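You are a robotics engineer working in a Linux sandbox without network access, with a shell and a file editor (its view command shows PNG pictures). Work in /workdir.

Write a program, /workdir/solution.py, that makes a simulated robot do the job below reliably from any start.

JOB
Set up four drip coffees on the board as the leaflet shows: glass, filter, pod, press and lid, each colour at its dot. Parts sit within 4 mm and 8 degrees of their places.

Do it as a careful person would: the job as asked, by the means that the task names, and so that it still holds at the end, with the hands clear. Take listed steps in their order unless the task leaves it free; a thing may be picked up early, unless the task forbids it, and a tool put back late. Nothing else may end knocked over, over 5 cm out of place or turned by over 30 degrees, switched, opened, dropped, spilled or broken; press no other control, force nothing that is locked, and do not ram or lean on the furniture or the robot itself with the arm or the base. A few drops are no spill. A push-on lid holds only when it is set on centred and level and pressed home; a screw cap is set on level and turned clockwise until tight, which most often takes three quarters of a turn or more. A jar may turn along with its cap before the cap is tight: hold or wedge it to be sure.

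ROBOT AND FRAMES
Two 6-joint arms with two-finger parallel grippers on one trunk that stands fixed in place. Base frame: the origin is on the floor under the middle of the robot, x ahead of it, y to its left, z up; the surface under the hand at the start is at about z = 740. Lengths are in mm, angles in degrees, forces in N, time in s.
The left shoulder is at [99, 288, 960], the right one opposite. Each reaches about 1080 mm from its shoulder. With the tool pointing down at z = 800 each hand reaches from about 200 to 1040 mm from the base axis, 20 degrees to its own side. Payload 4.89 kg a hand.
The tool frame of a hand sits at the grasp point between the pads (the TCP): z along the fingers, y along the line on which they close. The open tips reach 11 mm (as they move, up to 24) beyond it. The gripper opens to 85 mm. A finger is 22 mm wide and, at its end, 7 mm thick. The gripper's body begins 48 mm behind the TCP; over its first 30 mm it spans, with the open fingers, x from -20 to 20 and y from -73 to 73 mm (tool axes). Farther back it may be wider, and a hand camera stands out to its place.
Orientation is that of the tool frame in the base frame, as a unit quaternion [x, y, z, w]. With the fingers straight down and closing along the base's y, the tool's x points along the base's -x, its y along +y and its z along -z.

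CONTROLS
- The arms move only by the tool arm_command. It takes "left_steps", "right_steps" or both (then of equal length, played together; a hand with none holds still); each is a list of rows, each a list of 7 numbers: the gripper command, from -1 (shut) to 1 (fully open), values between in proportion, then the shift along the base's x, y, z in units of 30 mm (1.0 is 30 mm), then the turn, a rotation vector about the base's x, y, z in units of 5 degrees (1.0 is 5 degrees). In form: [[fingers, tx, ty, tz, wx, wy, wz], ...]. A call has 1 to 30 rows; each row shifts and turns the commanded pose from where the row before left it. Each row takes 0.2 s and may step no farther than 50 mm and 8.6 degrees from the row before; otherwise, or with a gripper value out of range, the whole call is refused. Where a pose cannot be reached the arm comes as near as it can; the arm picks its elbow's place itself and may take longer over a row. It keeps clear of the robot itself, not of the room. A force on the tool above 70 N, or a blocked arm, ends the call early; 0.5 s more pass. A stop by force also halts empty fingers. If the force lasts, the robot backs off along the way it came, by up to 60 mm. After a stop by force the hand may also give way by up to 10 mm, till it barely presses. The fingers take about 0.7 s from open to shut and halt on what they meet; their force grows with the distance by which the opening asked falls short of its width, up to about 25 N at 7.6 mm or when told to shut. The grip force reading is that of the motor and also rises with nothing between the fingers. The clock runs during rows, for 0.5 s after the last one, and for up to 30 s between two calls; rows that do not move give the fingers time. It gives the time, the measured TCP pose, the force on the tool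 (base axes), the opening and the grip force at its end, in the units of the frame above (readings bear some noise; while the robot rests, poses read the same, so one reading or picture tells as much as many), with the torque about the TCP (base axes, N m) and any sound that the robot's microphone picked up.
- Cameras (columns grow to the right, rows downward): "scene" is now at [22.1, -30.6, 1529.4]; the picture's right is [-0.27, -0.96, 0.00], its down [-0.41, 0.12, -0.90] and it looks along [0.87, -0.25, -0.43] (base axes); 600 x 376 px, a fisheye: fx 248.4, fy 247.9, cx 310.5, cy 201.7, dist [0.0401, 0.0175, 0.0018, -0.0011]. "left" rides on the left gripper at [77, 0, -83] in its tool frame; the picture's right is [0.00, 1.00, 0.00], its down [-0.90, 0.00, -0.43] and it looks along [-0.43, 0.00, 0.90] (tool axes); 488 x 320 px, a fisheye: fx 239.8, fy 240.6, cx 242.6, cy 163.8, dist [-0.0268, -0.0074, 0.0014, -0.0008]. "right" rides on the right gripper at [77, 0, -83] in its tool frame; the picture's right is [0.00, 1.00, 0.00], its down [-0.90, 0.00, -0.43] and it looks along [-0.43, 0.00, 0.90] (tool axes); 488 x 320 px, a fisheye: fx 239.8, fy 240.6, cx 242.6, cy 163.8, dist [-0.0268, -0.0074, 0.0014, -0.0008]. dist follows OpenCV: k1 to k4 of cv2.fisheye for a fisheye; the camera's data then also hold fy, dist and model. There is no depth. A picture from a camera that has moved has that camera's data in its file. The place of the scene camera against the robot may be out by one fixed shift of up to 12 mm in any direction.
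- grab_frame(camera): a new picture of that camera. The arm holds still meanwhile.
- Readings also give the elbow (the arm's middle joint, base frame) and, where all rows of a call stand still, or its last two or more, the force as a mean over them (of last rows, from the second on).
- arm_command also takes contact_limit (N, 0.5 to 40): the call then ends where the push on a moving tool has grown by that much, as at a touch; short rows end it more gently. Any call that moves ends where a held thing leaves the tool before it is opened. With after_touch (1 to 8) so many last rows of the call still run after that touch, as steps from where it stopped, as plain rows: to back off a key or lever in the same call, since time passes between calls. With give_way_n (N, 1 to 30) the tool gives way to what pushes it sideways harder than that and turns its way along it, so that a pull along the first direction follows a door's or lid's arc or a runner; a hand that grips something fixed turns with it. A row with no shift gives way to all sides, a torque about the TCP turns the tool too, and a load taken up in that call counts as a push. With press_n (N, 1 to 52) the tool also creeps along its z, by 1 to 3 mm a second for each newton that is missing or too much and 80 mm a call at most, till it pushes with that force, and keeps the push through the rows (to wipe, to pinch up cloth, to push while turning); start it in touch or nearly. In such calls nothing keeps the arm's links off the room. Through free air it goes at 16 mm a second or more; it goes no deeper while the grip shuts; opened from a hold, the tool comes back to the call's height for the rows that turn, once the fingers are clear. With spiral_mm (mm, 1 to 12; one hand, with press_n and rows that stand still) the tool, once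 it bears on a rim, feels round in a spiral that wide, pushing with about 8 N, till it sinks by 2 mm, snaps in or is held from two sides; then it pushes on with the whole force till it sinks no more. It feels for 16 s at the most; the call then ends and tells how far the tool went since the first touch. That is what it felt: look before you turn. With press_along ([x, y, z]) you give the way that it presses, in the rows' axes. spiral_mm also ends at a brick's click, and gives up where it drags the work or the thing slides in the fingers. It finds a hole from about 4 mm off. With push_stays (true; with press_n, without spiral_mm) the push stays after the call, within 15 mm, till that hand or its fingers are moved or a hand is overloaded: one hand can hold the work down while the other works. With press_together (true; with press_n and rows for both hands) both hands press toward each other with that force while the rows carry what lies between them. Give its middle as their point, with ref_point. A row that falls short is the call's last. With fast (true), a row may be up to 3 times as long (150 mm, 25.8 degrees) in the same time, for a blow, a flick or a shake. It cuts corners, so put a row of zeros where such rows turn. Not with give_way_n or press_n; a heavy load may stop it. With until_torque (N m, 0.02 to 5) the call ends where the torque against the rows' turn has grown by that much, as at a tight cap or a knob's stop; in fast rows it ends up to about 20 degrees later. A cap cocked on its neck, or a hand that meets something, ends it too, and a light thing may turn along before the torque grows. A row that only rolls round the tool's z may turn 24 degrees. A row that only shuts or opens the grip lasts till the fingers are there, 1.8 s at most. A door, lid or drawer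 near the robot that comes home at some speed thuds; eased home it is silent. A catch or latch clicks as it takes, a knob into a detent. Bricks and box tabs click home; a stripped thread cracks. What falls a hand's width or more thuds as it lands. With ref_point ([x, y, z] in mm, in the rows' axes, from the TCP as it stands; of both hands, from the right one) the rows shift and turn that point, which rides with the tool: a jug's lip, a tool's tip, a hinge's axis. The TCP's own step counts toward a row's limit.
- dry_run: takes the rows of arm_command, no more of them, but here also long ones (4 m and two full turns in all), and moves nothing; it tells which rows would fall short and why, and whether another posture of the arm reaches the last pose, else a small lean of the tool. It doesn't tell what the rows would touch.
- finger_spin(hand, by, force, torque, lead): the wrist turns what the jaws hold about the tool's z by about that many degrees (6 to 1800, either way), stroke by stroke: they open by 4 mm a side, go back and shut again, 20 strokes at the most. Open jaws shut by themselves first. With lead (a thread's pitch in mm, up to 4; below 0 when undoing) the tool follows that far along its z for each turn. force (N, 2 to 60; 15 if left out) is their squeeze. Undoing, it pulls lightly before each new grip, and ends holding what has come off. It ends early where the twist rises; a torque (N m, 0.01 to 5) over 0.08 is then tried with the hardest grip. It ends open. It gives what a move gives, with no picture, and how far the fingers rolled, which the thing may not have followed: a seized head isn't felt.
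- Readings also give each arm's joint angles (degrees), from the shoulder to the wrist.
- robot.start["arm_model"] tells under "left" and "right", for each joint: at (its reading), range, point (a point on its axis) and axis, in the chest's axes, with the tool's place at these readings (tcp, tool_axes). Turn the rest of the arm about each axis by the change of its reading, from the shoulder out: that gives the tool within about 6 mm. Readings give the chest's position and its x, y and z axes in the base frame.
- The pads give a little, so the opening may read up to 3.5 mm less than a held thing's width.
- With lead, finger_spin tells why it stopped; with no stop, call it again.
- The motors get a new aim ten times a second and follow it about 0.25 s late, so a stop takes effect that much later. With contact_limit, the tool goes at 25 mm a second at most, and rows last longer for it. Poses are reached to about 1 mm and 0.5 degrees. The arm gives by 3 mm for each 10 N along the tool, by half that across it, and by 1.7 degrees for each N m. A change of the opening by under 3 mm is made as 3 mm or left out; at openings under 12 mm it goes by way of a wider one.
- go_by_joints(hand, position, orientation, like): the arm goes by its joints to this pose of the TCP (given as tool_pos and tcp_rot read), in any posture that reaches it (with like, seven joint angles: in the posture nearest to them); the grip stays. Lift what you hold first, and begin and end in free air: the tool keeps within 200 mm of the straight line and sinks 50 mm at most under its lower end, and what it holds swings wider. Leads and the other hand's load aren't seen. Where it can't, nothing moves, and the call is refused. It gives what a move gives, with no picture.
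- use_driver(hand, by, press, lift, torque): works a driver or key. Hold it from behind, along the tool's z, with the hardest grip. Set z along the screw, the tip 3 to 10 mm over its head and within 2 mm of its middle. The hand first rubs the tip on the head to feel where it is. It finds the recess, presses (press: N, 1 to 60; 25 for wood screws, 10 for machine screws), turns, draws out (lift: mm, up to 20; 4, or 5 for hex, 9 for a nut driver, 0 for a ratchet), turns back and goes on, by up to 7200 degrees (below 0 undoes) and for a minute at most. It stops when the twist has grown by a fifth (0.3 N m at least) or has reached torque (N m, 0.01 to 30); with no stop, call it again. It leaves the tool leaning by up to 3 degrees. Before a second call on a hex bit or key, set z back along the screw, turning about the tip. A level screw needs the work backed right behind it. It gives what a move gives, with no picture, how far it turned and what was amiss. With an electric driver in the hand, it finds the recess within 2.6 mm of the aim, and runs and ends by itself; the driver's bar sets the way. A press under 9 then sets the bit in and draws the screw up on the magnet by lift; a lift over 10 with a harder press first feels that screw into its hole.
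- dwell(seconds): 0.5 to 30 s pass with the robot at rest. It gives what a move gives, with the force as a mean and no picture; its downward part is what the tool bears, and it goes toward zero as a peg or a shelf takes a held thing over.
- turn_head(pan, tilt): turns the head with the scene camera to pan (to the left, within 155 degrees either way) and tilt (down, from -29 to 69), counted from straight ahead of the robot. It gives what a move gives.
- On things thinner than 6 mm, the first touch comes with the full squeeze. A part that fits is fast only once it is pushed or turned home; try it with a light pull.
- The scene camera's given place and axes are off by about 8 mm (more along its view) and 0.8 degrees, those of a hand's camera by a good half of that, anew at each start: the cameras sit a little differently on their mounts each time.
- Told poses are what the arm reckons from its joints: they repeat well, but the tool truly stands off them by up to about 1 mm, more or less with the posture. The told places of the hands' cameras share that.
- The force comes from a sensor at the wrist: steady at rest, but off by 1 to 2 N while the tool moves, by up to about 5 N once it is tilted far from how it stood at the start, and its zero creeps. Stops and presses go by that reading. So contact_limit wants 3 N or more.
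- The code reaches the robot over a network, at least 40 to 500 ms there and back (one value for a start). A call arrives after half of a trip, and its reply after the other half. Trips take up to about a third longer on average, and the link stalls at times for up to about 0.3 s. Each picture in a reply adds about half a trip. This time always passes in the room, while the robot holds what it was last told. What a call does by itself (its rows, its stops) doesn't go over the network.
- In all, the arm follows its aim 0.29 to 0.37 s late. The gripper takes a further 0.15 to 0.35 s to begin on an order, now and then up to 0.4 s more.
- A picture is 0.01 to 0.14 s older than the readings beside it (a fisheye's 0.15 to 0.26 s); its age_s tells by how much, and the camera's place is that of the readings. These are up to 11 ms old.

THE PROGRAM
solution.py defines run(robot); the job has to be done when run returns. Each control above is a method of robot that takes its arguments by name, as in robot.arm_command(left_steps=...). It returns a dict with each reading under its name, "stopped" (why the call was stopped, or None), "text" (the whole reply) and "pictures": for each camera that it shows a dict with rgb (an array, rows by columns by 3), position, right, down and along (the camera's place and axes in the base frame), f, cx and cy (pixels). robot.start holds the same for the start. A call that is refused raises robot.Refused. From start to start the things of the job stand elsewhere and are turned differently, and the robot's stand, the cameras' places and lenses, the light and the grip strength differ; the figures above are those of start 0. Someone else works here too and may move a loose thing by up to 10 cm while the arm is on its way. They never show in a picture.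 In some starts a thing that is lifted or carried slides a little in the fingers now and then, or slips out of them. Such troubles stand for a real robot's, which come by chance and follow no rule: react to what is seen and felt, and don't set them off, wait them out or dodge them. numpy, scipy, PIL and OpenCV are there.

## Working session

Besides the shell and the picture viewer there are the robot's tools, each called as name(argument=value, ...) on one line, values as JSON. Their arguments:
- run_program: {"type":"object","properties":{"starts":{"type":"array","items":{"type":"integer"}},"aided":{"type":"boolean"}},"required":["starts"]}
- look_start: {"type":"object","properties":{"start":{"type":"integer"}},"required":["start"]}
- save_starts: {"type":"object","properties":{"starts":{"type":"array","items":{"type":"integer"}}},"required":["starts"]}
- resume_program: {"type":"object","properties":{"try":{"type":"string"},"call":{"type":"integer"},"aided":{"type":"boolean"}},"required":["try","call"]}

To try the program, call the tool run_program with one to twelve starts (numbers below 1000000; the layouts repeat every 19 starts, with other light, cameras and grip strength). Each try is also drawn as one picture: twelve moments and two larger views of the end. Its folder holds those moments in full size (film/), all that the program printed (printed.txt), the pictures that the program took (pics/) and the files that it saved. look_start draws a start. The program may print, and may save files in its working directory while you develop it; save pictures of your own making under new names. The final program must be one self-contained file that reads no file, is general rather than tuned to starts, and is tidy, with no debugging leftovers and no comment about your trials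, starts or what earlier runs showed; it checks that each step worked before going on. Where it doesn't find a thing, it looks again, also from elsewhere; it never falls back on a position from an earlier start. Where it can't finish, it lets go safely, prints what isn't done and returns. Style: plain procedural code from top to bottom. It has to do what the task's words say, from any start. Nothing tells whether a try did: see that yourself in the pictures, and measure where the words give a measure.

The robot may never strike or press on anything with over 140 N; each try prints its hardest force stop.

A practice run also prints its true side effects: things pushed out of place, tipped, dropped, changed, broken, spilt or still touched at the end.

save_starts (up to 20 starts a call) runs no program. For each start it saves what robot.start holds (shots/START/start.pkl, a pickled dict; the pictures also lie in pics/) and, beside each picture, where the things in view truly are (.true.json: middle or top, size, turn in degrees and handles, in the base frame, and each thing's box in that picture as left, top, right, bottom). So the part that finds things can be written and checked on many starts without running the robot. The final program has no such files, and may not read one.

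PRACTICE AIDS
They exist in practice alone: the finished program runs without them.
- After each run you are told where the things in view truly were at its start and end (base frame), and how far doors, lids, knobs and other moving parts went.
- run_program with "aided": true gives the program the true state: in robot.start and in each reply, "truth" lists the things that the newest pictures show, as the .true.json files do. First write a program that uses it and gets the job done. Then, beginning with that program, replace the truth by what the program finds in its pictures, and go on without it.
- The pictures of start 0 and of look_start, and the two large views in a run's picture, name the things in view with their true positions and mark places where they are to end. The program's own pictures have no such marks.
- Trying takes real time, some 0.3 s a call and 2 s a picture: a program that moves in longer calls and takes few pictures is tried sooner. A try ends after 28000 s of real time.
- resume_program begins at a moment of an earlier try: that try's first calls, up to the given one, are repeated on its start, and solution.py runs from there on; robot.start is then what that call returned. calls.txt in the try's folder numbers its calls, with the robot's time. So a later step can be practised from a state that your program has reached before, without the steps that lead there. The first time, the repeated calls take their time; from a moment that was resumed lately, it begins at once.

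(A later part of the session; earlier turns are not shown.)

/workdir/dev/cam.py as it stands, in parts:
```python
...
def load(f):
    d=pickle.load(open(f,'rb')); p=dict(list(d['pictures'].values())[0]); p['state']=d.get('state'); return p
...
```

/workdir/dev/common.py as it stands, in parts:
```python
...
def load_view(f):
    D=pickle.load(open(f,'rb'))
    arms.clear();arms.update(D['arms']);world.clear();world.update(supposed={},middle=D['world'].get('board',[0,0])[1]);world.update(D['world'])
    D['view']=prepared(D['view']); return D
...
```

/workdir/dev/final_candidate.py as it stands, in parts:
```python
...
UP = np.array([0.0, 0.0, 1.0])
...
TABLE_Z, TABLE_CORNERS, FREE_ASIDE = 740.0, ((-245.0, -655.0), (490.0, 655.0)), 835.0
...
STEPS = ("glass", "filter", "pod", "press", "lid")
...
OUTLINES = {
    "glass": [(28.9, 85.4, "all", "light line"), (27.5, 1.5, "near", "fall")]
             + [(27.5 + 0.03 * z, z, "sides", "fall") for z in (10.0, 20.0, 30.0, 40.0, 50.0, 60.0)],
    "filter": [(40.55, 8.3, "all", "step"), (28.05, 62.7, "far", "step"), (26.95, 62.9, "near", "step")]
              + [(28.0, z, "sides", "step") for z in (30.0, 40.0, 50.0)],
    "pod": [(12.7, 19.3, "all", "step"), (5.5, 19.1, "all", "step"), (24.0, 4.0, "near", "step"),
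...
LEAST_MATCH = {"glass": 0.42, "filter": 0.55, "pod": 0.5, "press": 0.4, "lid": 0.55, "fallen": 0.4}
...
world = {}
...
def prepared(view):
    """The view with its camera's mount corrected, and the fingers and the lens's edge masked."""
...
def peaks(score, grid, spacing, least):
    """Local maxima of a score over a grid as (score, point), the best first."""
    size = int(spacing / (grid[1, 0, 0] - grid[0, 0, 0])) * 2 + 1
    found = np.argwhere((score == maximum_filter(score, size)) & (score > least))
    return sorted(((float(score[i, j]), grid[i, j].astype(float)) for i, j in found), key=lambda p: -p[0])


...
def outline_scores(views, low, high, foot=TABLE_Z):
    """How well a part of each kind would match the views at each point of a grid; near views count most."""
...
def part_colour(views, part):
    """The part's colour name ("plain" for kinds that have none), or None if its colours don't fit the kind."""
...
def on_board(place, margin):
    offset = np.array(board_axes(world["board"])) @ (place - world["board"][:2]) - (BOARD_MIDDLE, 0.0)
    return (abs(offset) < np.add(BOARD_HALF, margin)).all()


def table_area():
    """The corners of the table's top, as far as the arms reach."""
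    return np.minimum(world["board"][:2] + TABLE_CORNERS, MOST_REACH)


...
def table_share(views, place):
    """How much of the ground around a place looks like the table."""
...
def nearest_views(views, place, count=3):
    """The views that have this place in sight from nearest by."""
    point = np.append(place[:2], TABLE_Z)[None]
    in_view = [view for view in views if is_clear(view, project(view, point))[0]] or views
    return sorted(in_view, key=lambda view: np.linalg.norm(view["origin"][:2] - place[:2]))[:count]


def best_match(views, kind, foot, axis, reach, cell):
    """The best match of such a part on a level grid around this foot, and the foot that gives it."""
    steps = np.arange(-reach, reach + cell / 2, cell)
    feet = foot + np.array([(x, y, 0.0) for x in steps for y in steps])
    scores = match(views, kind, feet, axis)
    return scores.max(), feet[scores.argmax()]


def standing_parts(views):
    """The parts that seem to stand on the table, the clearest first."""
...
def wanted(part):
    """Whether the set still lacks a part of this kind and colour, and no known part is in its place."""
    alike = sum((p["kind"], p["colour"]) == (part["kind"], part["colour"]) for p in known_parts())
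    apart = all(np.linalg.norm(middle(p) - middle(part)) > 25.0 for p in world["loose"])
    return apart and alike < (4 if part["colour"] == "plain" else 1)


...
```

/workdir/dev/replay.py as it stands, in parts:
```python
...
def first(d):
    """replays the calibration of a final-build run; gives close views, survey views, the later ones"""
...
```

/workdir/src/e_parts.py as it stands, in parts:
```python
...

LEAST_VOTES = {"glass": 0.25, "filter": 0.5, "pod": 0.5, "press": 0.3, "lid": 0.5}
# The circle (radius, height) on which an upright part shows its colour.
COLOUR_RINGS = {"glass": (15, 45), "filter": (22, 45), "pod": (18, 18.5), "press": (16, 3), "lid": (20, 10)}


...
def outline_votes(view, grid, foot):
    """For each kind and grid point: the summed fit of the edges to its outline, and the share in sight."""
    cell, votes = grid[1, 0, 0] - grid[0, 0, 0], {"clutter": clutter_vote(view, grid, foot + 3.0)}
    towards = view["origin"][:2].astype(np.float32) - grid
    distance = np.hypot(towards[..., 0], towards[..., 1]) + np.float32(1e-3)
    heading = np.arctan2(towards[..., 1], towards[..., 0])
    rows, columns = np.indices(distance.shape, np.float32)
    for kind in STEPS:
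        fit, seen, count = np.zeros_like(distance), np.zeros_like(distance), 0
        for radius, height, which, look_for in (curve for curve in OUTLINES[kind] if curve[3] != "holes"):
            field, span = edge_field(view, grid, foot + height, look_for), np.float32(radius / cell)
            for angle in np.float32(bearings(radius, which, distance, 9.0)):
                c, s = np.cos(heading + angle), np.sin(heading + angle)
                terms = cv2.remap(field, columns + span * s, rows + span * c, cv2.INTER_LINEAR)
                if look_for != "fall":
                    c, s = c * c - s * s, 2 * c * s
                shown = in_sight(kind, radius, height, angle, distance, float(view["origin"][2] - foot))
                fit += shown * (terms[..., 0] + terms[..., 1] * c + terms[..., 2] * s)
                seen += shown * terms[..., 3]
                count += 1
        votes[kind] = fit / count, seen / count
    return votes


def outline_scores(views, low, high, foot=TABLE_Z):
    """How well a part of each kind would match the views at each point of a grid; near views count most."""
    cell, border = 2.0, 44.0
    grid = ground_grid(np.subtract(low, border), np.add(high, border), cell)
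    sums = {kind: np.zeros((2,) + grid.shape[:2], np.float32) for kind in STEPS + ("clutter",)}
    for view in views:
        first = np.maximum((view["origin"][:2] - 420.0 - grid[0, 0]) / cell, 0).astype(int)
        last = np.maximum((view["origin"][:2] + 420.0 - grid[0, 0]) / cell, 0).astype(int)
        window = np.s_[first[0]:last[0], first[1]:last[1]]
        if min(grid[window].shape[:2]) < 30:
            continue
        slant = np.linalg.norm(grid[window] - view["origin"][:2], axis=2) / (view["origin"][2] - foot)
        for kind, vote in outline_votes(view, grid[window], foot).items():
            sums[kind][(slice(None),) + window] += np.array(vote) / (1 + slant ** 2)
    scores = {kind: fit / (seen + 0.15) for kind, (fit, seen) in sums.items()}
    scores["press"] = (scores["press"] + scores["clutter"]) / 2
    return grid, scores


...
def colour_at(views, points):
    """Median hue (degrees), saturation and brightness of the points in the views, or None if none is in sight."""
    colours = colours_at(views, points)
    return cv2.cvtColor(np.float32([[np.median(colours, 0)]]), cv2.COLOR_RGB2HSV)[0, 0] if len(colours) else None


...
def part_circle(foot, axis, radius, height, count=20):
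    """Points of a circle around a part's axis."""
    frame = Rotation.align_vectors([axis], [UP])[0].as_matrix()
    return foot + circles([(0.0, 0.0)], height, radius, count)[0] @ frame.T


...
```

```bash
cd /workdir && ls runs/025_start204 && ls runs/025_start204/pics | wc -l && cat runs/025_start204/printed.txt | head -30; cat dev/pics.py; cat dev/t_first.py; for d in runs/02[2-5]*; do echo $d $(ls $d/pics 2>/dev/null | wc -l); done
```

```text
calls.txt
film
film.png
pics
printed.txt
solution.py
310
"""dev/pics.py dir x y z half n1 n2 ... : crops round a point from the program's own pictures"""
exec(open('/workdir/dev/common.py').read())
def load_pic(f):
    j=json.load(open(f[:-4]+'.json')); v=dict(j); v['rgb']=cv2.imread(f)[...,::-1].copy(); v['position']=np.array(v['position'],float)
    return mounted(v,np.zeros(6))
if __name__=='__main__' and len(sys.argv)>5:
    d=glob.glob('runs/*'+sys.argv[1])[-1]; P=np.array(sys.argv[2:5],float); ims=[]
    for f in sorted(glob.glob(d+'/pics/*.png')):
        n=int(os.path.basename(f).split('_')[0])
        if 'scene' in f or not int(sys.argv[6])<=n<=int(sys.argv[7]): continue
        v=load_pic(f); dist=np.linalg.norm(v['origin']-P)
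        if np.linalg.norm(v['origin'][:2]-P[:2])<float(os.environ.get('NEAR',110)):
            h=int(float(sys.argv[5])*240/dist); im=cv2.resize(overlay(v,[],(P,min(h,150)),2),(260,260)); cv2.putText(im,os.path.basename(f)[:-4],(3,14),0,.5,(255,255,0),1); ims.append(im)
    print(len(ims)); save_grid(ims[:24],6)
exec(open('/workdir/dev/common.py').read())
from multiprocessing import Pool
def job(d):
    fs=sorted(glob.glob(d+'/v*.pkl'))[:30]
    Ds=[pickle.load(open(f,'rb')) for f in fs]
    k=[i for i,D in enumerate(Ds) if D['caller']=='take']
    if not k or k[0]<16: return ''
    k=k[0]; D=load_view(fs[k]); old=world['loose']+[D['loc']['part']]
    V=[prepared(x['view']) for x in Ds[k-16:k]]
    world['loose']=[]; rest=[]
    for p in standing_parts(V[4:]+V[:4]):
        (world['loose'] if wanted(p) else rest).append(p)
    e=max(min([np.linalg.norm(p['foot']-q['foot']) for q in world['loose'] if (q['kind'],q['colour'])==(p['kind'],p['colour'])]+[999]) for p in old)
    return '%s n%d e%.1f low%.2f rest%s'%(d[-3:],len(world['loose']),e,min(p['score'] for p in world['loose']),['%s%.2f'%(p['kind'][:2],p['score']) for p in rest[:2]])
print('; '.join(Pool(2).map(job,sorted(glob.glob('runs/01[234]*')+glob.glob('runs/015*')+glob.glob('runs/022*')))))
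runs/022_start171 0
runs/022_start175 0
runs/022_start180 0
runs/022_start181 0
runs/022_start187 0
runs/022_start191 0
runs/023_start171 614
runs/023_start181 488
runs/023_start188 486
runs/023_start191 494
runs/024_start162 258
runs/024_start171 270
runs/024_start172 228
runs/024_start191 230
runs/025_start193 258
runs/025_start194 230
runs/025_start195 234
runs/025_start196 262
runs/025_start197 262
runs/025_start198 260
runs/025_start199 260
runs/025_start200 262
runs/025_start201 264
runs/025_start202 230
runs/025_start203 230
runs/025_start204 310
```

```bash
cd /workdir && cat > dev/t_votes.py <<'EOF'
exec(open('/workdir/dev/replay.py').read())
from multiprocessing import Pool
def cands(views):
    low,high=table_area(); grid,sc=outline_scores(views,low,high); out=[]
    for rank,(votes,place) in enumerate(peaks(sc['glass'],grid,20.,0.10)[:200]):
        if (place>=low).all() and (place<=high).all() and not on_board(place,15.) and part_colour(views,dict(kind='glass',foot=np.append(place,TABLE_Z),axis=UP)):
            sh=float(table_share(views,place))
            if votes*min(1,sh+.3)>0.10:
                out.append((round(float(best_match(nearest_views(views,place),'glass',np.append(place,TABLE_Z),UP,3.,1.)[0]),2),rank,round(float(votes),2),round(sh,2),place.round().astype(int).tolist()))
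    return len(out),sorted(out,reverse=True)[:6]
def job(d):
    c,v,l=first(d)
    n,o=cands(v+c)
    return d[-12:]+' n%d '%n+' '.join('(m%.2f r%d v%.2f s%.2f)'%x[:4] for x in o)
for s in Pool(2).map(job,sorted(glob.glob('runs/025*'))+['runs/024_start162']): print(s)
EOF
time python3 dev/t_votes.py
```

```text
025_start193 n110 (m0.80 r1 v0.60 s0.93) (m0.76 r0 v0.67 s1.00) (m0.65 r2 v0.44 s0.97) (m0.60 r9 v0.34 s0.96) (m0.27 r117 v0.17 s0.81) (m0.27 r39 v0.25 s0.35)
025_start194 n114 (m0.78 r2 v0.64 s1.00) (m0.77 r0 v0.71 s1.00) (m0.76 r1 v0.65 s1.00) (m0.66 r3 v0.48 s0.98) (m0.41 r36 v0.25 s0.51) (m0.36 r33 v0.25 s0.38)
025_start195 n98 (m0.86 r0 v0.69 s0.99) (m0.82 r1 v0.69 s0.87) (m0.79 r2 v0.68 s0.95) (m0.75 r3 v0.58 s0.92) (m0.37 r149 v0.15 s0.57) (m0.35 r40 v0.24 s0.31)
025_start196 n106 (m0.86 r2 v0.66 s0.99) (m0.86 r0 v0.73 s0.98) (m0.74 r1 v0.69 s0.99) (m0.72 r3 v0.59 s1.00) (m0.43 r29 v0.27 s0.42) (m0.39 r111 v0.18 s0.34)
025_start197 n104 (m0.85 r0 v0.71 s1.00) (m0.83 r3 v0.57 s1.00) (m0.83 r1 v0.70 s0.96) (m0.80 r2 v0.61 s1.00) (m0.37 r51 v0.24 s0.33) (m0.31 r150 v0.15 s0.96)
025_start198 n98 (m0.83 r0 v0.75 s1.00) (m0.80 r1 v0.66 s0.98) (m0.78 r3 v0.61 s1.00) (m0.76 r2 v0.63 s1.00) (m0.38 r52 v0.23 s0.48) (m0.35 r35 v0.26 s0.31)
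025_start199 n114 (m0.82 r0 v0.72 s0.97) (m0.80 r2 v0.64 s0.99) (m0.76 r3 v0.60 s0.98) (m0.75 r1 v0.65 s0.95) (m0.30 r29 v0.25 s0.36) (m0.29 r40 v0.23 s0.36)
025_start200 n95 (m0.84 r1 v0.66 s1.00) (m0.82 r0 v0.68 s0.99) (m0.76 r3 v0.60 s0.99) (m0.76 r2 v0.60 s1.00) (m0.28 r38 v0.24 s0.49) (m0.28 r30 v0.26 s0.40)
025_start201 n89 (m0.86 r1 v0.63 s0.96) (m0.86 r0 v0.75 s0.97) (m0.73 r3 v0.58 s0.94) (m0.71 r2 v0.62 s0.89) (m0.30 r25 v0.28 s0.51) (m0.29 r20 v0.29 s0.06)
025_start202 n93 (m0.81 r3 v0.46 s1.00) (m0.81 r2 v0.51 s0.89) (m0.79 r1 v0.54 s0.99) (m0.75 r0 v0.64 s0.98) (m0.47 r60 v0.22 s0.49) (m0.34 r47 v0.23 s0.35)
025_start203 n108 (m0.82 r0 v0.74 s1.00) (m0.81 r3 v0.56 s0.98) (m0.79 r2 v0.66 s0.99) (m0.79 r1 v0.73 s1.00) (m0.35 r68 v0.22 s0.44) (m0.33 r31 v0.28 s0.32)
025_start204 n102 (m0.74 r0 v0.54 s0.99) (m0.71 r5 v0.34 s1.00) (m0.70 r1 v0.48 s0.99) (m0.41 r94 v0.18 s0.97) (m0.38 r51 v0.24 s0.33) (m0.29 r175 v0.12 s0.72)
024_start162 n112 (m0.76 r1 v0.51 s1.00) (m0.75 r0 v0.63 s0.96) (m0.61 r43 v0.23 s0.98) (m0.61 r3 v0.36 s0.99) (m0.32 r25 v0.26 s0.45) (m0.28 r42 v0.24 s0.53)
real	1m22.294s
user	2m34.112s
sys	0m1.731s
```

```bash
cd /workdir && NEAR=260 python3 dev/pics.py start204 853 -555 780 110 0 200
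```

```text
16
```

View /workdir/view/a.png

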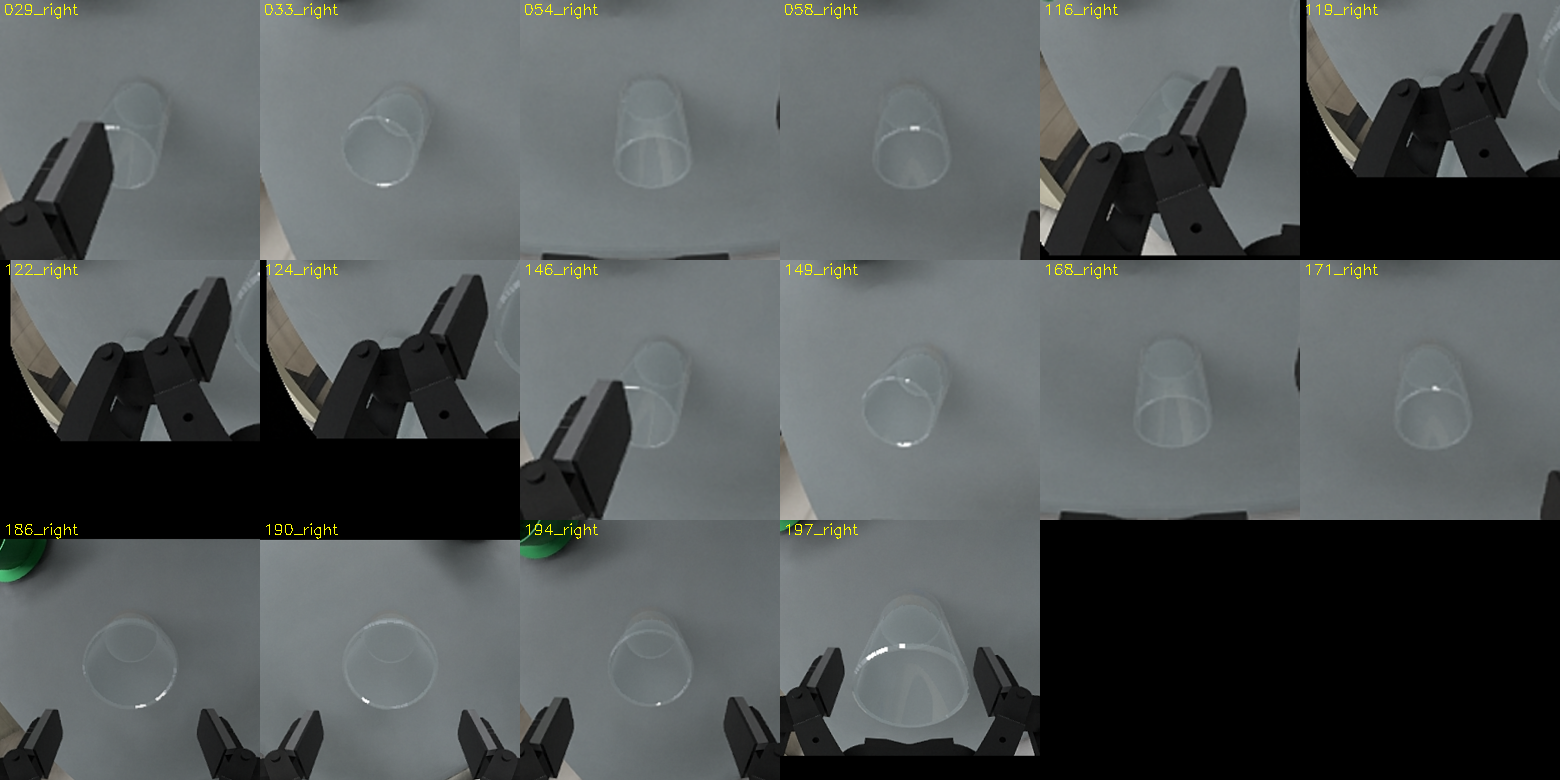

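```bash
cd /workdir && cat > dev/t_votes2.py <<'EOF'
exec(open('/workdir/dev/replay.py').read())
from multiprocessing import Pool
G=list(OUTLINES['glass'])
VAR={'now':G,'rim':G[:1],'base':G[1:2],'sides':G[2:],'step':[G[0]]+[(*c[:3],'step') for c in G[1:]]}
def job(d):
    global STEPS
    c,v,l=first(d); views=v+c; low,high=table_area(); S={}
    full=STEPS; STEPS=('glass','press')
    for k,o in VAR.items():
        OUTLINES['glass']=o; grid,sc=outline_scores(views,low,high); S[k]=sc['glass']
    OUTLINES['glass']=G; STEPS=full
    pickle.dump((grid,S),open('/tmp/votes_%s.pkl'%d[-12:],'wb'))
    out=d[-12:]
    for k in ('now','rim','step'):
        o=[]
        for rank,(votes,place) in enumerate(peaks(S[k],grid,20.,0.10)[:60]):
            if (place>=low).all() and (place<=high).all() and not on_board(place,15.) and part_colour(views,dict(kind='glass',foot=np.append(place,TABLE_Z),axis=UP)):
                sh=float(table_share(views,place)); i=np.unravel_index(np.linalg.norm(grid-place,axis=2).argmin(),grid.shape[:2])
                o.append((votes*min(1,sh+.3),rank,float(best_match(nearest_views(views,place),'glass',np.append(place,TABLE_Z),UP,3.,1.)[0]),S['rim'][i],S['base'][i],S['sides'][i]))
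        o=sorted(o,reverse=True)[:6]
        out+='\n   %5s '%k+' '.join(('(v%.2f r%d m%.2f'%x[:3])+(' %.2f %.2f %.2f)'%x[3:] if k=='step' and j<4 else ')') for j,x in enumerate(o))
    return out
for s in Pool(2).map(job,['runs/025_start204','runs/024_start162','runs/025_start193','runs/025_start202']): print(s)
EOF
time python3 dev/t_votes2.py
```

```text
025_start204
     now (v0.54 r0 m0.74) (v0.48 r1 m0.70) (v0.34 r5 m0.71) (v0.27 r31 m0.11) (v0.26 r33 m0.20) (v0.25 r43 m0.04)
     rim (v0.60 r0 m0.74) (v0.58 r1 m0.71) (v0.55 r2 m0.70) (v0.50 r4 m0.62) (v0.28 r10 m0.37) (v0.23 r34 m0.28)
    step (v0.57 r0 m0.74 0.60 0.07 0.82) (v0.56 r1 m0.71 0.58 -0.26 0.33) (v0.55 r2 m0.70 0.55 -0.05 0.79) (v0.53 r3 m0.62 0.50 -0.55 0.09) (v0.42 r8 m0.39) (v0.38 r14 m0.25)
024_start162
     now (v0.63 r0 m0.75) (v0.51 r1 m0.76) (v0.36 r3 m0.61) (v0.29 r12 m0.08) (v0.28 r13 m0.10) (v0.27 r10 m0.21)
     rim (v0.61 r0 m0.76) (v0.60 r1 m0.75) (v0.57 r2 m0.61) (v0.53 r3 m0.61) (v0.25 r7 m0.22) (v0.23 r13 m0.18)
    step (v0.62 r0 m0.75 0.60 0.39 0.84) (v0.56 r1 m0.76 0.53 0.08 0.80) (v0.51 r2 m0.61 0.57 -0.26 0.48) (v0.44 r4 m0.61 0.53 -0.35 0.29) (v0.41 r7 m0.37) (v0.41 r8 m0.30)
025_start193
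     now (v0.67 r0 m0.76) (v0.60 r1 m0.80) (v0.44 r2 m0.65) (v0.34 r9 m0.60) (v0.31 r10 m0.15) (v0.28 r17 m0.09)
     rim (v0.61 r0 m0.76) (v0.58 r1 m0.60) (v0.53 r2 m0.64) (v0.52 r3 m0.80) (v0.24 r13 m0.27) (v0.23 r14 m0.06)
    step (v0.67 r0 m0.76 0.61 0.52 0.88) (v0.58 r1 m0.80 0.52 0.41 0.83) (v0.47 r4 m0.65 0.52 -0.08 0.68) (v0.44 r5 m0.60 0.58 -0.19 0.40) (v0.43 r6 m0.33) (v0.42 r7 m0.33)
025_start202
     now (v0.64 r0 m0.75) (v0.54 r1 m0.79) (v0.51 r2 m0.81) (v0.46 r3 m0.81) (v0.26 r21 m0.11) (v0.24 r30 m0.14)
     rim (v0.60 r0 m0.81) (v0.60 r1 m0.75) (v0.42 r3 m0.79) (v0.26 r14 m0.02) (v0.24 r23 m0.81) (v0.22 r36 m0.13)
    step (v0.65 r0 m0.75 0.60 0.40 0.89) (v0.58 r1 m0.81 0.60 0.17 0.62) (v0.54 r2 m0.79 0.42 0.33 0.82) (v0.45 r4 m0.81 0.15 0.52 0.91) (v0.43 r5 m0.38) (v0.39 r10 m0.37)
real	0m37.786s
user	1m11.727s
sys	0m0.451s
```

```bash
cd /workdir && rm -rf src_ctx7 && cp -r src src_ctx7 && python3 - <<'EOF'
p='src/e_parts.py'; s=open(p).read()
s=s.replace('''LEAST_VOTES = {"glass": 0.25, "filter": 0.5, "pod": 0.5, "press": 0.3, "lid": 0.5}
''','''LEAST_VOTES = {"glass": 0.25, "filter": 0.5, "pod": 0.5, "press": 0.3, "lid": 0.5}
# The outlines that are sought. Of a glass that is as bright as the table, only the rim stands out.
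SOUGHT = dict(OUTLINES, rim=OUTLINES["glass"][:1])
''')
s=s.replace('''    for kind in STEPS:
        fit, seen, count = np.zeros_like(distance), np.zeros_like(distance), 0
        for radius, height, which, look_for in (curve for curve in OUTLINES[kind] if curve[3] != "holes"):''','''    for kind, outline in SOUGHT.items():
        fit, seen, count = np.zeros_like(distance), np.zeros_like(distance), 0
        for radius, height, which, look_for in (curve for curve in outline if curve[3] != "holes"):''')
s=s.replace('''for kind in STEPS + ("clutter",)}''','''for kind in (*SOUGHT, "clutter")}''')
s=s.replace('''    scores["press"] = (scores["press"] + scores["clutter"]) / 2
''','''    scores["glass"] = np.maximum(scores["glass"], scores["rim"])
    scores["press"] = (scores["press"] + scores["clutter"]) / 2
''')
open(p,'w').write(s)
EOF
diff -r src src_ctx7; cat dev/common.py | head -30; cat dev/build.sh; ls -d runs/01[2345]* | wc -l; ls runs/012*/v*.pkl | head -2; for r in 016 017 018 019 020 021 022 023 024; do echo $r $(ls runs/${r}_*/v*.pkl 2>/dev/null | wc -l); done
```

```text
diff -r src/e_parts.py src_ctx7/e_parts.py
6,7d5
< # The outlines that are sought. Of a glass that is as bright as the table, only the rim stands out.
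< SOUGHT = dict(OUTLINES, rim=OUTLINES["glass"][:1])
86c84
<     for kind, outline in SOUGHT.items():
---
>     for kind in STEPS:
88c86
<         for radius, height, which, look_for in (curve for curve in outline if curve[3] != "holes"):
---
>         for radius, height, which, look_for in (curve for curve in OUTLINES[kind] if curve[3] != "holes"):
107c105
<     sums = {kind: np.zeros((2,) + grid.shape[:2], np.float32) for kind in (*SOUGHT, "clutter")}
---
>     sums = {kind: np.zeros((2,) + grid.shape[:2], np.float32) for kind in STEPS + ("clutter",)}
118d115
<     scores["glass"] = np.maximum(scores["glass"], scores["rim"])
import glob,pickle,time,sys,os,json
for f in sorted(glob.glob('/workdir/src/*.py')): exec(compile(open(f).read(),f,'exec'))
def load_survey(d):
    D=pickle.load(open(d+'/survey.pkl','rb'))
    for h in HANDS: arms[h]={'mount':np.zeros(6)}
    if not os.path.exists(d+'/cal.pkl'):
        V=[prepared(v) for v in D['views']];X=[prepared(v) for v in D['extra']]
        b=max((spot_board(v) for v in V[2:6]),key=lambda s:s[0])[1]
        pickle.dump({h:fit_mount([v for v in V[2:6]+X if v['hand']==h],b) for h in HANDS},open(d+'/cal.pkl','wb'))
    C=pickle.load(open(d+'/cal.pkl','rb'))
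    for h in HANDS: arms[h]['mount']=C[h][1]
    world['board']=(C['left'][0]+C['right'][0])/2
    V=[prepared(v) for v in D['views']]
    for h in HANDS: arms[h]['table']=table_colour([v for v in V if v['hand']==h])
    return V,[prepared(v) for v in D['extra']],D['truth']
NM={'coffee glass':'glass','drip filter':'filter','coffee pod':'pod','filter press':'press','filter lid':'lid'}
def load_view(f):
    D=pickle.load(open(f,'rb'))
    arms.clear();arms.update(D['arms']);world.clear();world.update(supposed={},middle=D['world'].get('board',[0,0])[1]);world.update(D['world'])
    D['view']=prepared(D['view']); return D
def overlay(view,curves,box=None,scale=4,colour=(255,0,255)):
    """curves: list of point arrays; box: centre point and half size in px"""
    c,h=box; c=np.round(project(view,c)).astype(int); x0,y0=c[0]-h,c[1]-h
    im=cv2.copyMakeBorder(view['rgb'],300,300,300,300,cv2.BORDER_CONSTANT)[y0+300:y0+300+2*h,x0+300:x0+300+2*h]
    im=cv2.resize(im,None,fx=scale,fy=scale,interpolation=cv2.INTER_CUBIC)
    for P in curves:
        for p in project(view,P): cv2.circle(im,(int(round((p[0]-x0+.5)*scale-.5)),int(round((p[1]-y0+.5)*scale-.5))),1,colour,-1)
    return im
def tmpl(view,kind,foot,axis,every=2): return [(foot+o)[::every] for o,_,_ in outline_template(view,kind,foot,axis)]
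def save_grid(ims,cols,name='view/a.png'):
#!/bin/bash
cd /workdir; cat src/*.py > solution.py
if [ "$1" != final ]; then cat dev/tracer.py >> solution.py; fi
if [ "$1" = drop ]; then cat dev/drop.py >> solution.py; fi
if [ "$1" = mess ]; then python3 - >> solution.py <<'F'
s=open('/workdir/src/f_plan.py').read(); b=s[s.index('def best_turn'):s.index('def next_turn')]
print(open('/workdir/dev/mess.py').read().replace('@@BEST_TURN@@',b))
F
fi
python3 -m py_compile solution.py && wc -l solution.py
40
runs/012_start129/v0002.pkl
runs/012_start129/v0003.pkl
016 655
017 751
018 1225
019 403
020 0
021 0
022 851
023 1029
024 481
```

```bash
cd /workdir && cat > dev/t_votes3.py <<'EOF'
exec(open('/workdir/dev/replay.py').read())
from multiprocessing import Pool
def job(d):
    if '025_' in d:
        c,v,l=first(d); views=v+c
    else:
        fs=sorted(glob.glob(d+'/v*.pkl'))[:50]
        Ds=[pickle.load(open(f,'rb')) for f in fs]
        k=[i for i,D in enumerate(Ds) if D['caller']=='take']
        s=[i for i,D in enumerate(Ds) if np.linalg.norm(np.array(D['view']['position'])-(500,460,1055))<8]
        if not k or not s or s[0]<4: return None
        load_view(fs[k[0]]); s=s[0]
        V=[prepared(x['view']) for x in Ds[s-4:s+12]]; views=V[4:]+V[:4]
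    low,high=table_area(); memo=outline_scores(views,low,high); real=outline_scores
    globals()['outline_scores']=lambda *a:memo
    world['loose']=[]; rest=[]
    for p in standing_parts(views): (world['loose'] if wanted(p) else rest).append(p)
    globals()['outline_scores']=real
    grid,sc=memo; true=[];false=[]
    for rank,(votes,place) in enumerate(peaks(sc['glass'],grid,20.,0.2)[:60]):
        if (place>=low).all() and (place<=high).all() and not on_board(place,15.) and part_colour(views,dict(kind='glass',foot=np.append(place,TABLE_Z),axis=UP)):
            votes*=min(1,float(table_share(views,place))+.3)
            near=[p['kind'] for p in world['loose'] if np.linalg.norm(p['foot'][:2]-place)<40]
            dist=min(np.linalg.norm(p['foot'][:2]-place) for p in world['loose'])
            if votes>0.2 and (not near or near==['glass'] and dist<6):
                (true if near else false).append((float(votes),float(best_match(nearest_views(views,place),'glass',np.append(place,TABLE_Z),UP,3.,1.)[0]),rank,place.round().tolist()))
    return d[-12:],len(world['loose']),[(p['kind'],round(float(p['score']),2)) for p in rest],true,false
ds=sorted(glob.glob('runs/01[2-9]_*')+glob.glob('runs/02[2-5]_*')); seen={}
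for d in ds: seen[d.split('start')[1]]=d
R=[r for r in Pool(2).map(job,sorted(seen.values()),1) if r]
pickle.dump(R,open('/tmp/v3.pkl','wb'))
print(len(R),'runs; not 20:',[(r[0],r[1]) for r in R if r[1]!=20],'extras',[(r[0],r[2]) for r in R if r[2]])
T=[(t,r[0]) for r in R for t in r[3]]; F=[(t,r[0]) for r in R for t in r[4]]
f=lambda L:['v%.2f m%.2f r%d %s %s'%(*t,n) for t,n in L]
print('true, lowest votes',f(sorted(T)[:6])); print('true, lowest match',f(sorted(T,key=lambda x:x[0][1])[:6])); print('worst rank',max(t[2] for t,_ in T))
print('false, top votes',f(sorted(F)[::-1][:6])); print('false, top match',f(sorted(F,key=lambda x:-x[0][1])[:10]))
EOF
time python3 dev/t_votes3.py
```

```text
multiprocessing.pool.RemoteTraceback: 
"""
Traceback (most recent call last):
  File "/workdir/dev/t_votes3.py", line 14, in job
    low,high=table_area(); memo=outline_scores(views,low,high); real=outline_scores
                                ~~~~~~~~~~~~~~^^^^^^^^^^^^^^^^
  File "/workdir/src/e_parts.py", line 115, in outline_scores
    for kind, vote in outline_votes(view, grid[window], foot).items():
                      ~~~~~~~~~~~~~^^^^^^^^^^^^^^^^^^^^^^^^^^
  File "/workdir/src/e_parts.py", line 95, in outline_votes
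    shown = in_sight(kind, radius, height, angle, distance, float(view["origin"][2] - foot))
  File "/workdir/src/e_parts.py", line 32, in in_sight
    _, core, _, top = BODIES[kind][-1]
                      ~~~~~~^^^^^^
KeyError: 'rim'
"""

The above exception was the direct cause of the following exception:

Traceback (most recent call last):
  File "/workdir/dev/t_votes3.py", line 30, in <module>
    R=[r for r in Pool(2).map(job,sorted(seen.values()),1) if r]
                  ~~~~~~~~~~~^^^^^^^^^^^^^^^^^^^^^^^^^^^^^
KeyError: 'rim'

real	0m31.374s
user	0m52.044s
sys	0m3.712s
```

```bash
cd /workdir && cp src_ctx7/e_parts.py src/e_parts.py && python3 - <<'EOF'
p='src/e_parts.py'; s=open(p).read()
s=s.replace('''                count += 1
        votes[kind] = fit / count, seen / count
''','''                count += 1
            if (radius, height, which, look_for) == OUTLINES["glass"][0]:
                votes["rim"] = fit / count, seen / count
        votes[kind] = fit / count, seen / count
''')
s=s.replace('''for kind in STEPS + ("clutter",)}''','''for kind in STEPS + ("rim", "clutter")}''')
s=s.replace('''    scores["press"] = (scores["press"] + scores["clutter"]) / 2
''','''    scores["glass"] = np.maximum(scores["glass"], scores["rim"])  # its body may be just as bright as the table
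    scores["press"] = (scores["press"] + scores["clutter"]) / 2
''')
open(p,'w').write(s)
EOF
diff -r src src_ctx7; grep -n "outline_scores\|outline_votes" src/*.py; time python3 dev/t_votes3.py
```

```text
diff -r src/e_parts.py src_ctx7/e_parts.py
97,98d96
<             if (radius, height, which, look_for) == OUTLINES["glass"][0]:
<                 votes["rim"] = fit / count, seen / count
107c105
<     sums = {kind: np.zeros((2,) + grid.shape[:2], np.float32) for kind in STEPS + ("rim", "clutter")}
---
>     sums = {kind: np.zeros((2,) + grid.shape[:2], np.float32) for kind in STEPS + ("clutter",)}
118d115
<     scores["glass"] = np.maximum(scores["glass"], scores["rim"])  # its body may be just as bright as the table
src/e_parts.py:77:def outline_votes(view, grid, foot):
src/e_parts.py:103:def outline_scores(views, low, high, foot=TABLE_Z):
src/e_parts.py:115:        for kind, vote in outline_votes(view, grid[window], foot).items():
src/e_parts.py:226:    grid, scores = outline_scores(views, low, high)
52 runs; not 20: [] extras []
true, lowest votes ['v0.37 m0.60 r6 [842.0, -290.0] 018_start106', 'v0.38 m0.49 r6 [836.0, -193.0] 014_start156', 'v0.39 m0.77 r3 [883.0, 274.0] 012_start133', 'v0.41 m0.54 r4 [860.0, -465.0] 014_start150', 'v0.44 m0.86 r3 [727.0, 442.0] 017_start159', 'v0.45 m0.66 r3 [842.0, -287.0] 013_start144']
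true, lowest match ['v0.38 m0.49 r6 [836.0, -193.0] 014_start156', 'v0.41 m0.54 r4 [860.0, -465.0] 014_start150', 'v0.57 m0.54 r0 [818.0, -365.0] 014_start150', 'v0.48 m0.54 r3 [900.0, -289.0] 013_start143', 'v0.52 m0.56 r1 [816.0, -367.0] 014_start156', 'v0.54 m0.60 r2 [860.0, -466.0] 023_start188']
worst rank 6
false, top votes ['v0.34 m0.10 r11 [549.0, 316.0] 014_start151', 'v0.33 m0.21 r10 [692.0, -509.0] 013_start142', 'v0.33 m0.16 r14 [541.0, -216.0] 017_start159', 'v0.33 m0.23 r9 [692.0, -506.0] 022_start180', 'v0.32 m0.10 r17 [555.0, 267.0] 018_start108', 'v0.32 m0.09 r22 [568.0, -367.0] 025_start198']
false, top match ['v0.22 m0.44 r19 [582.0, -315.0] 013_start143', 'v0.20 m0.41 r45 [922.0, 119.0] 025_start194', 'v0.21 m0.39 r26 [938.0, -203.0] 013_start144', 'v0.26 m0.38 r20 [508.0, -345.0] 025_start198', 'v0.24 m0.37 r26 [750.0, 34.0] 018_start106', 'v0.21 m0.37 r33 [910.0, 86.0] 013_start139', 'v0.21 m0.37 r15 [1027.0, -45.0] 024_start171', 'v0.29 m0.36 r7 [749.0, -210.0] 017_start159', 'v0.22 m0.34 r27 [1044.0, -23.0] 014_start150', 'v0.21 m0.34 r6 [843.0, 37.0] 014_start152']
real	4m46.420s
user	9m3.123s
sys	0m17.613s
```

```bash
cd /workdir && sed -i 's/LEAST_VOTES = {"glass": 0.25/LEAST_VOTES = {"glass": 0.28/' src/e_parts.py && python3 - <<'EOF'
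s=open('dev/t_votes3.py').read()
a=s.index("    grid,sc=memo"); b=s.index("ds=sorted")
s=s[:a]+'''    grid,sc=memo; true=[];false=[]
    for kind in STEPS[1:]:
      for rank,(votes,place) in enumerate(peaks(sc[kind],grid,20.,LEAST_VOTES[kind]*.8)[:60]):
        if (place>=low).all() and (place<=high).all() and not on_board(place,15.) and part_colour(views,dict(kind=kind,foot=np.append(place,TABLE_Z),axis=UP)):
            if kind=='press': votes*=min(1,float(table_share(views,place))+.3)
            near=[p['kind'] for p in world['loose'] if np.linalg.norm(p['foot'][:2]-place)<40]
            dist=min(np.linalg.norm(p['foot'][:2]-place) for p in world['loose'])
            if votes>LEAST_VOTES[kind]*.8 and (not near or near==[kind] and dist<6):
                r,h=COLOUR_RINGS[kind]; col=colour_at(views,part_circle(np.append(place,TABLE_Z),UP,r,h))
                (true if near else false).append((float(votes),float(best_match(nearest_views(views,place),kind,np.append(place,TABLE_Z),UP,3.,1.)[0]),rank,float(col[1]),float(col[0]),kind))
    return d[-3:],len(world['loose']),[(p['kind'],round(float(p['score']),2)) for p in rest],true,false
'''+s[b:s.index("T=[(t")].replace('v3.pkl','v4.pkl')+'''
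f=lambda L:'; '.join('v%.2f m%.2f r%d s%.2f h%.0f #%s'%(*t[:5],n) for t,n in L)
for kind in STEPS[1:]:
    T=[(t,r[0]) for r in R for t in r[3] if t[5]==kind]; F=[(t,r[0]) for r in R for t in r[4] if t[5]==kind]
    print(kind,LEAST_VOTES[kind],LEAST_MATCH[kind],'worst rank',max(t[2] for t,_ in T))
    print('  low votes',f(sorted(T)[:3])); print('  low match',f(sorted(T,key=lambda x:x[0][1])[:3])); S=sorted(T,key=lambda x:x[0][3]); print('  sat',f(S[:2]+S[-2:]))
    print('  false',f(sorted(F,key=lambda x:-x[0][1])[:3]))
'''
open('dev/t_votes4.py','w').write(s)
EOF
time python3 dev/t_votes4.py
```

```text
52 runs; not 20: [] extras []
filter 0.5 0.55 worst rank 3
  low votes v0.78 m0.83 r3 s0.95 h226 #159; v0.78 m0.86 r3 s0.75 h138 #138; v0.78 m0.85 r3 s0.69 h139 #155
  low match v0.82 m0.77 r2 s0.81 h132 #149; v0.84 m0.83 r2 s0.97 h38 #159; v0.78 m0.83 r3 s0.95 h226 #159
  sat v0.79 m0.85 r3 s0.66 h134 #196; v0.83 m0.88 r3 s0.68 h138 #139; v0.87 m0.92 r0 s0.99 h35 #196; v0.86 m0.92 r3 s0.99 h34 #134
  false 
pod 0.5 0.5 worst rank 3
  low votes v0.72 m0.80 r3 s0.34 h38 #149; v0.74 m0.83 r2 s0.35 h40 #149; v0.75 m0.84 r3 s0.33 h41 #202
  low match v0.72 m0.80 r3 s0.34 h38 #149; v0.77 m0.81 r3 s0.36 h39 #141; v0.74 m0.83 r2 s0.35 h40 #149
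  sat v0.87 m0.94 r3 s0.24 h44 #162; v0.83 m0.90 r3 s0.25 h57 #135; v0.85 m0.92 r1 s0.39 h35 #204; v0.83 m0.88 r1 s0.39 h35 #203
  false 
press 0.3 0.4 worst rank 7
  low votes v0.45 m0.67 r7 s0.07 h125 #134; v0.47 m0.70 r6 s0.06 h100 #151; v0.47 m0.67 r7 s0.03 h105 #156
  low match v0.52 m0.58 r5 s0.06 h40 #130; v0.50 m0.58 r6 s0.04 h66 #131; v0.54 m0.58 r3 s0.05 h57 #149
  sat v0.52 m0.71 r5 s0.00 h60 #135; v0.58 m0.75 r0 s0.01 h60 #191; v0.57 m0.70 r0 s0.23 h31 #152; v0.56 m0.73 r1 s0.25 h30 #152
  false v0.24 m0.20 r18 s0.03 h75 #131; v0.25 m0.20 r13 s0.04 h173 #144; v0.26 m0.18 r14 s0.07 h167 #188
lid 0.5 0.55 worst rank 3
  low votes v0.79 m0.81 r3 s0.74 h356 #106; v0.80 m0.84 r3 s0.74 h357 #195; v0.81 m0.85 r3 s0.74 h358 #138
  low match v0.79 m0.81 r3 s0.74 h356 #106; v0.82 m0.83 r3 s0.75 h357 #201; v0.80 m0.84 r3 s0.74 h357 #195
  sat v0.90 m0.93 r1 s0.60 h130 #152; v0.91 m0.95 r0 s0.61 h138 #135; v0.88 m0.94 r3 s0.85 h0 #152; v0.88 m0.94 r2 s0.86 h358 #133
  false 
real	4m38.058s
user	8m49.415s
sys	0m16.510s
```

```bash
cd /workdir && dev/build.sh final && awk 'length>120' solution.py | wc -l && python3 -m pyflakes solution.py 2>&1 | head; diff solution.py dev/final_candidate.py; cp dev/final_candidate.py dev/final_ctx7.py; df -h /workdir | tail -1
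```

```text
1611 solution.py
0
python3.13: No module named pyflakes
505c505
< LEAST_VOTES = {"glass": 0.28, "filter": 0.5, "pod": 0.5, "press": 0.3, "lid": 0.5}
---
> LEAST_VOTES = {"glass": 0.25, "filter": 0.5, "pod": 0.5, "press": 0.3, "lid": 0.5}
597,598d596
<             if (radius, height, which, look_for) == OUTLINES["glass"][0]:
<                 votes["rim"] = fit / count, seen / count
607c605
<     sums = {kind: np.zeros((2,) + grid.shape[:2], np.float32) for kind in STEPS + ("rim", "clutter")}
---
>     sums = {kind: np.zeros((2,) + grid.shape[:2], np.float32) for kind in STEPS + ("clutter",)}
618d615
<     scores["glass"] = np.maximum(scores["glass"], scores["rim"])  # its body may be just as bright as the table
/dev/vda        252G   12G   70G  15% /
```

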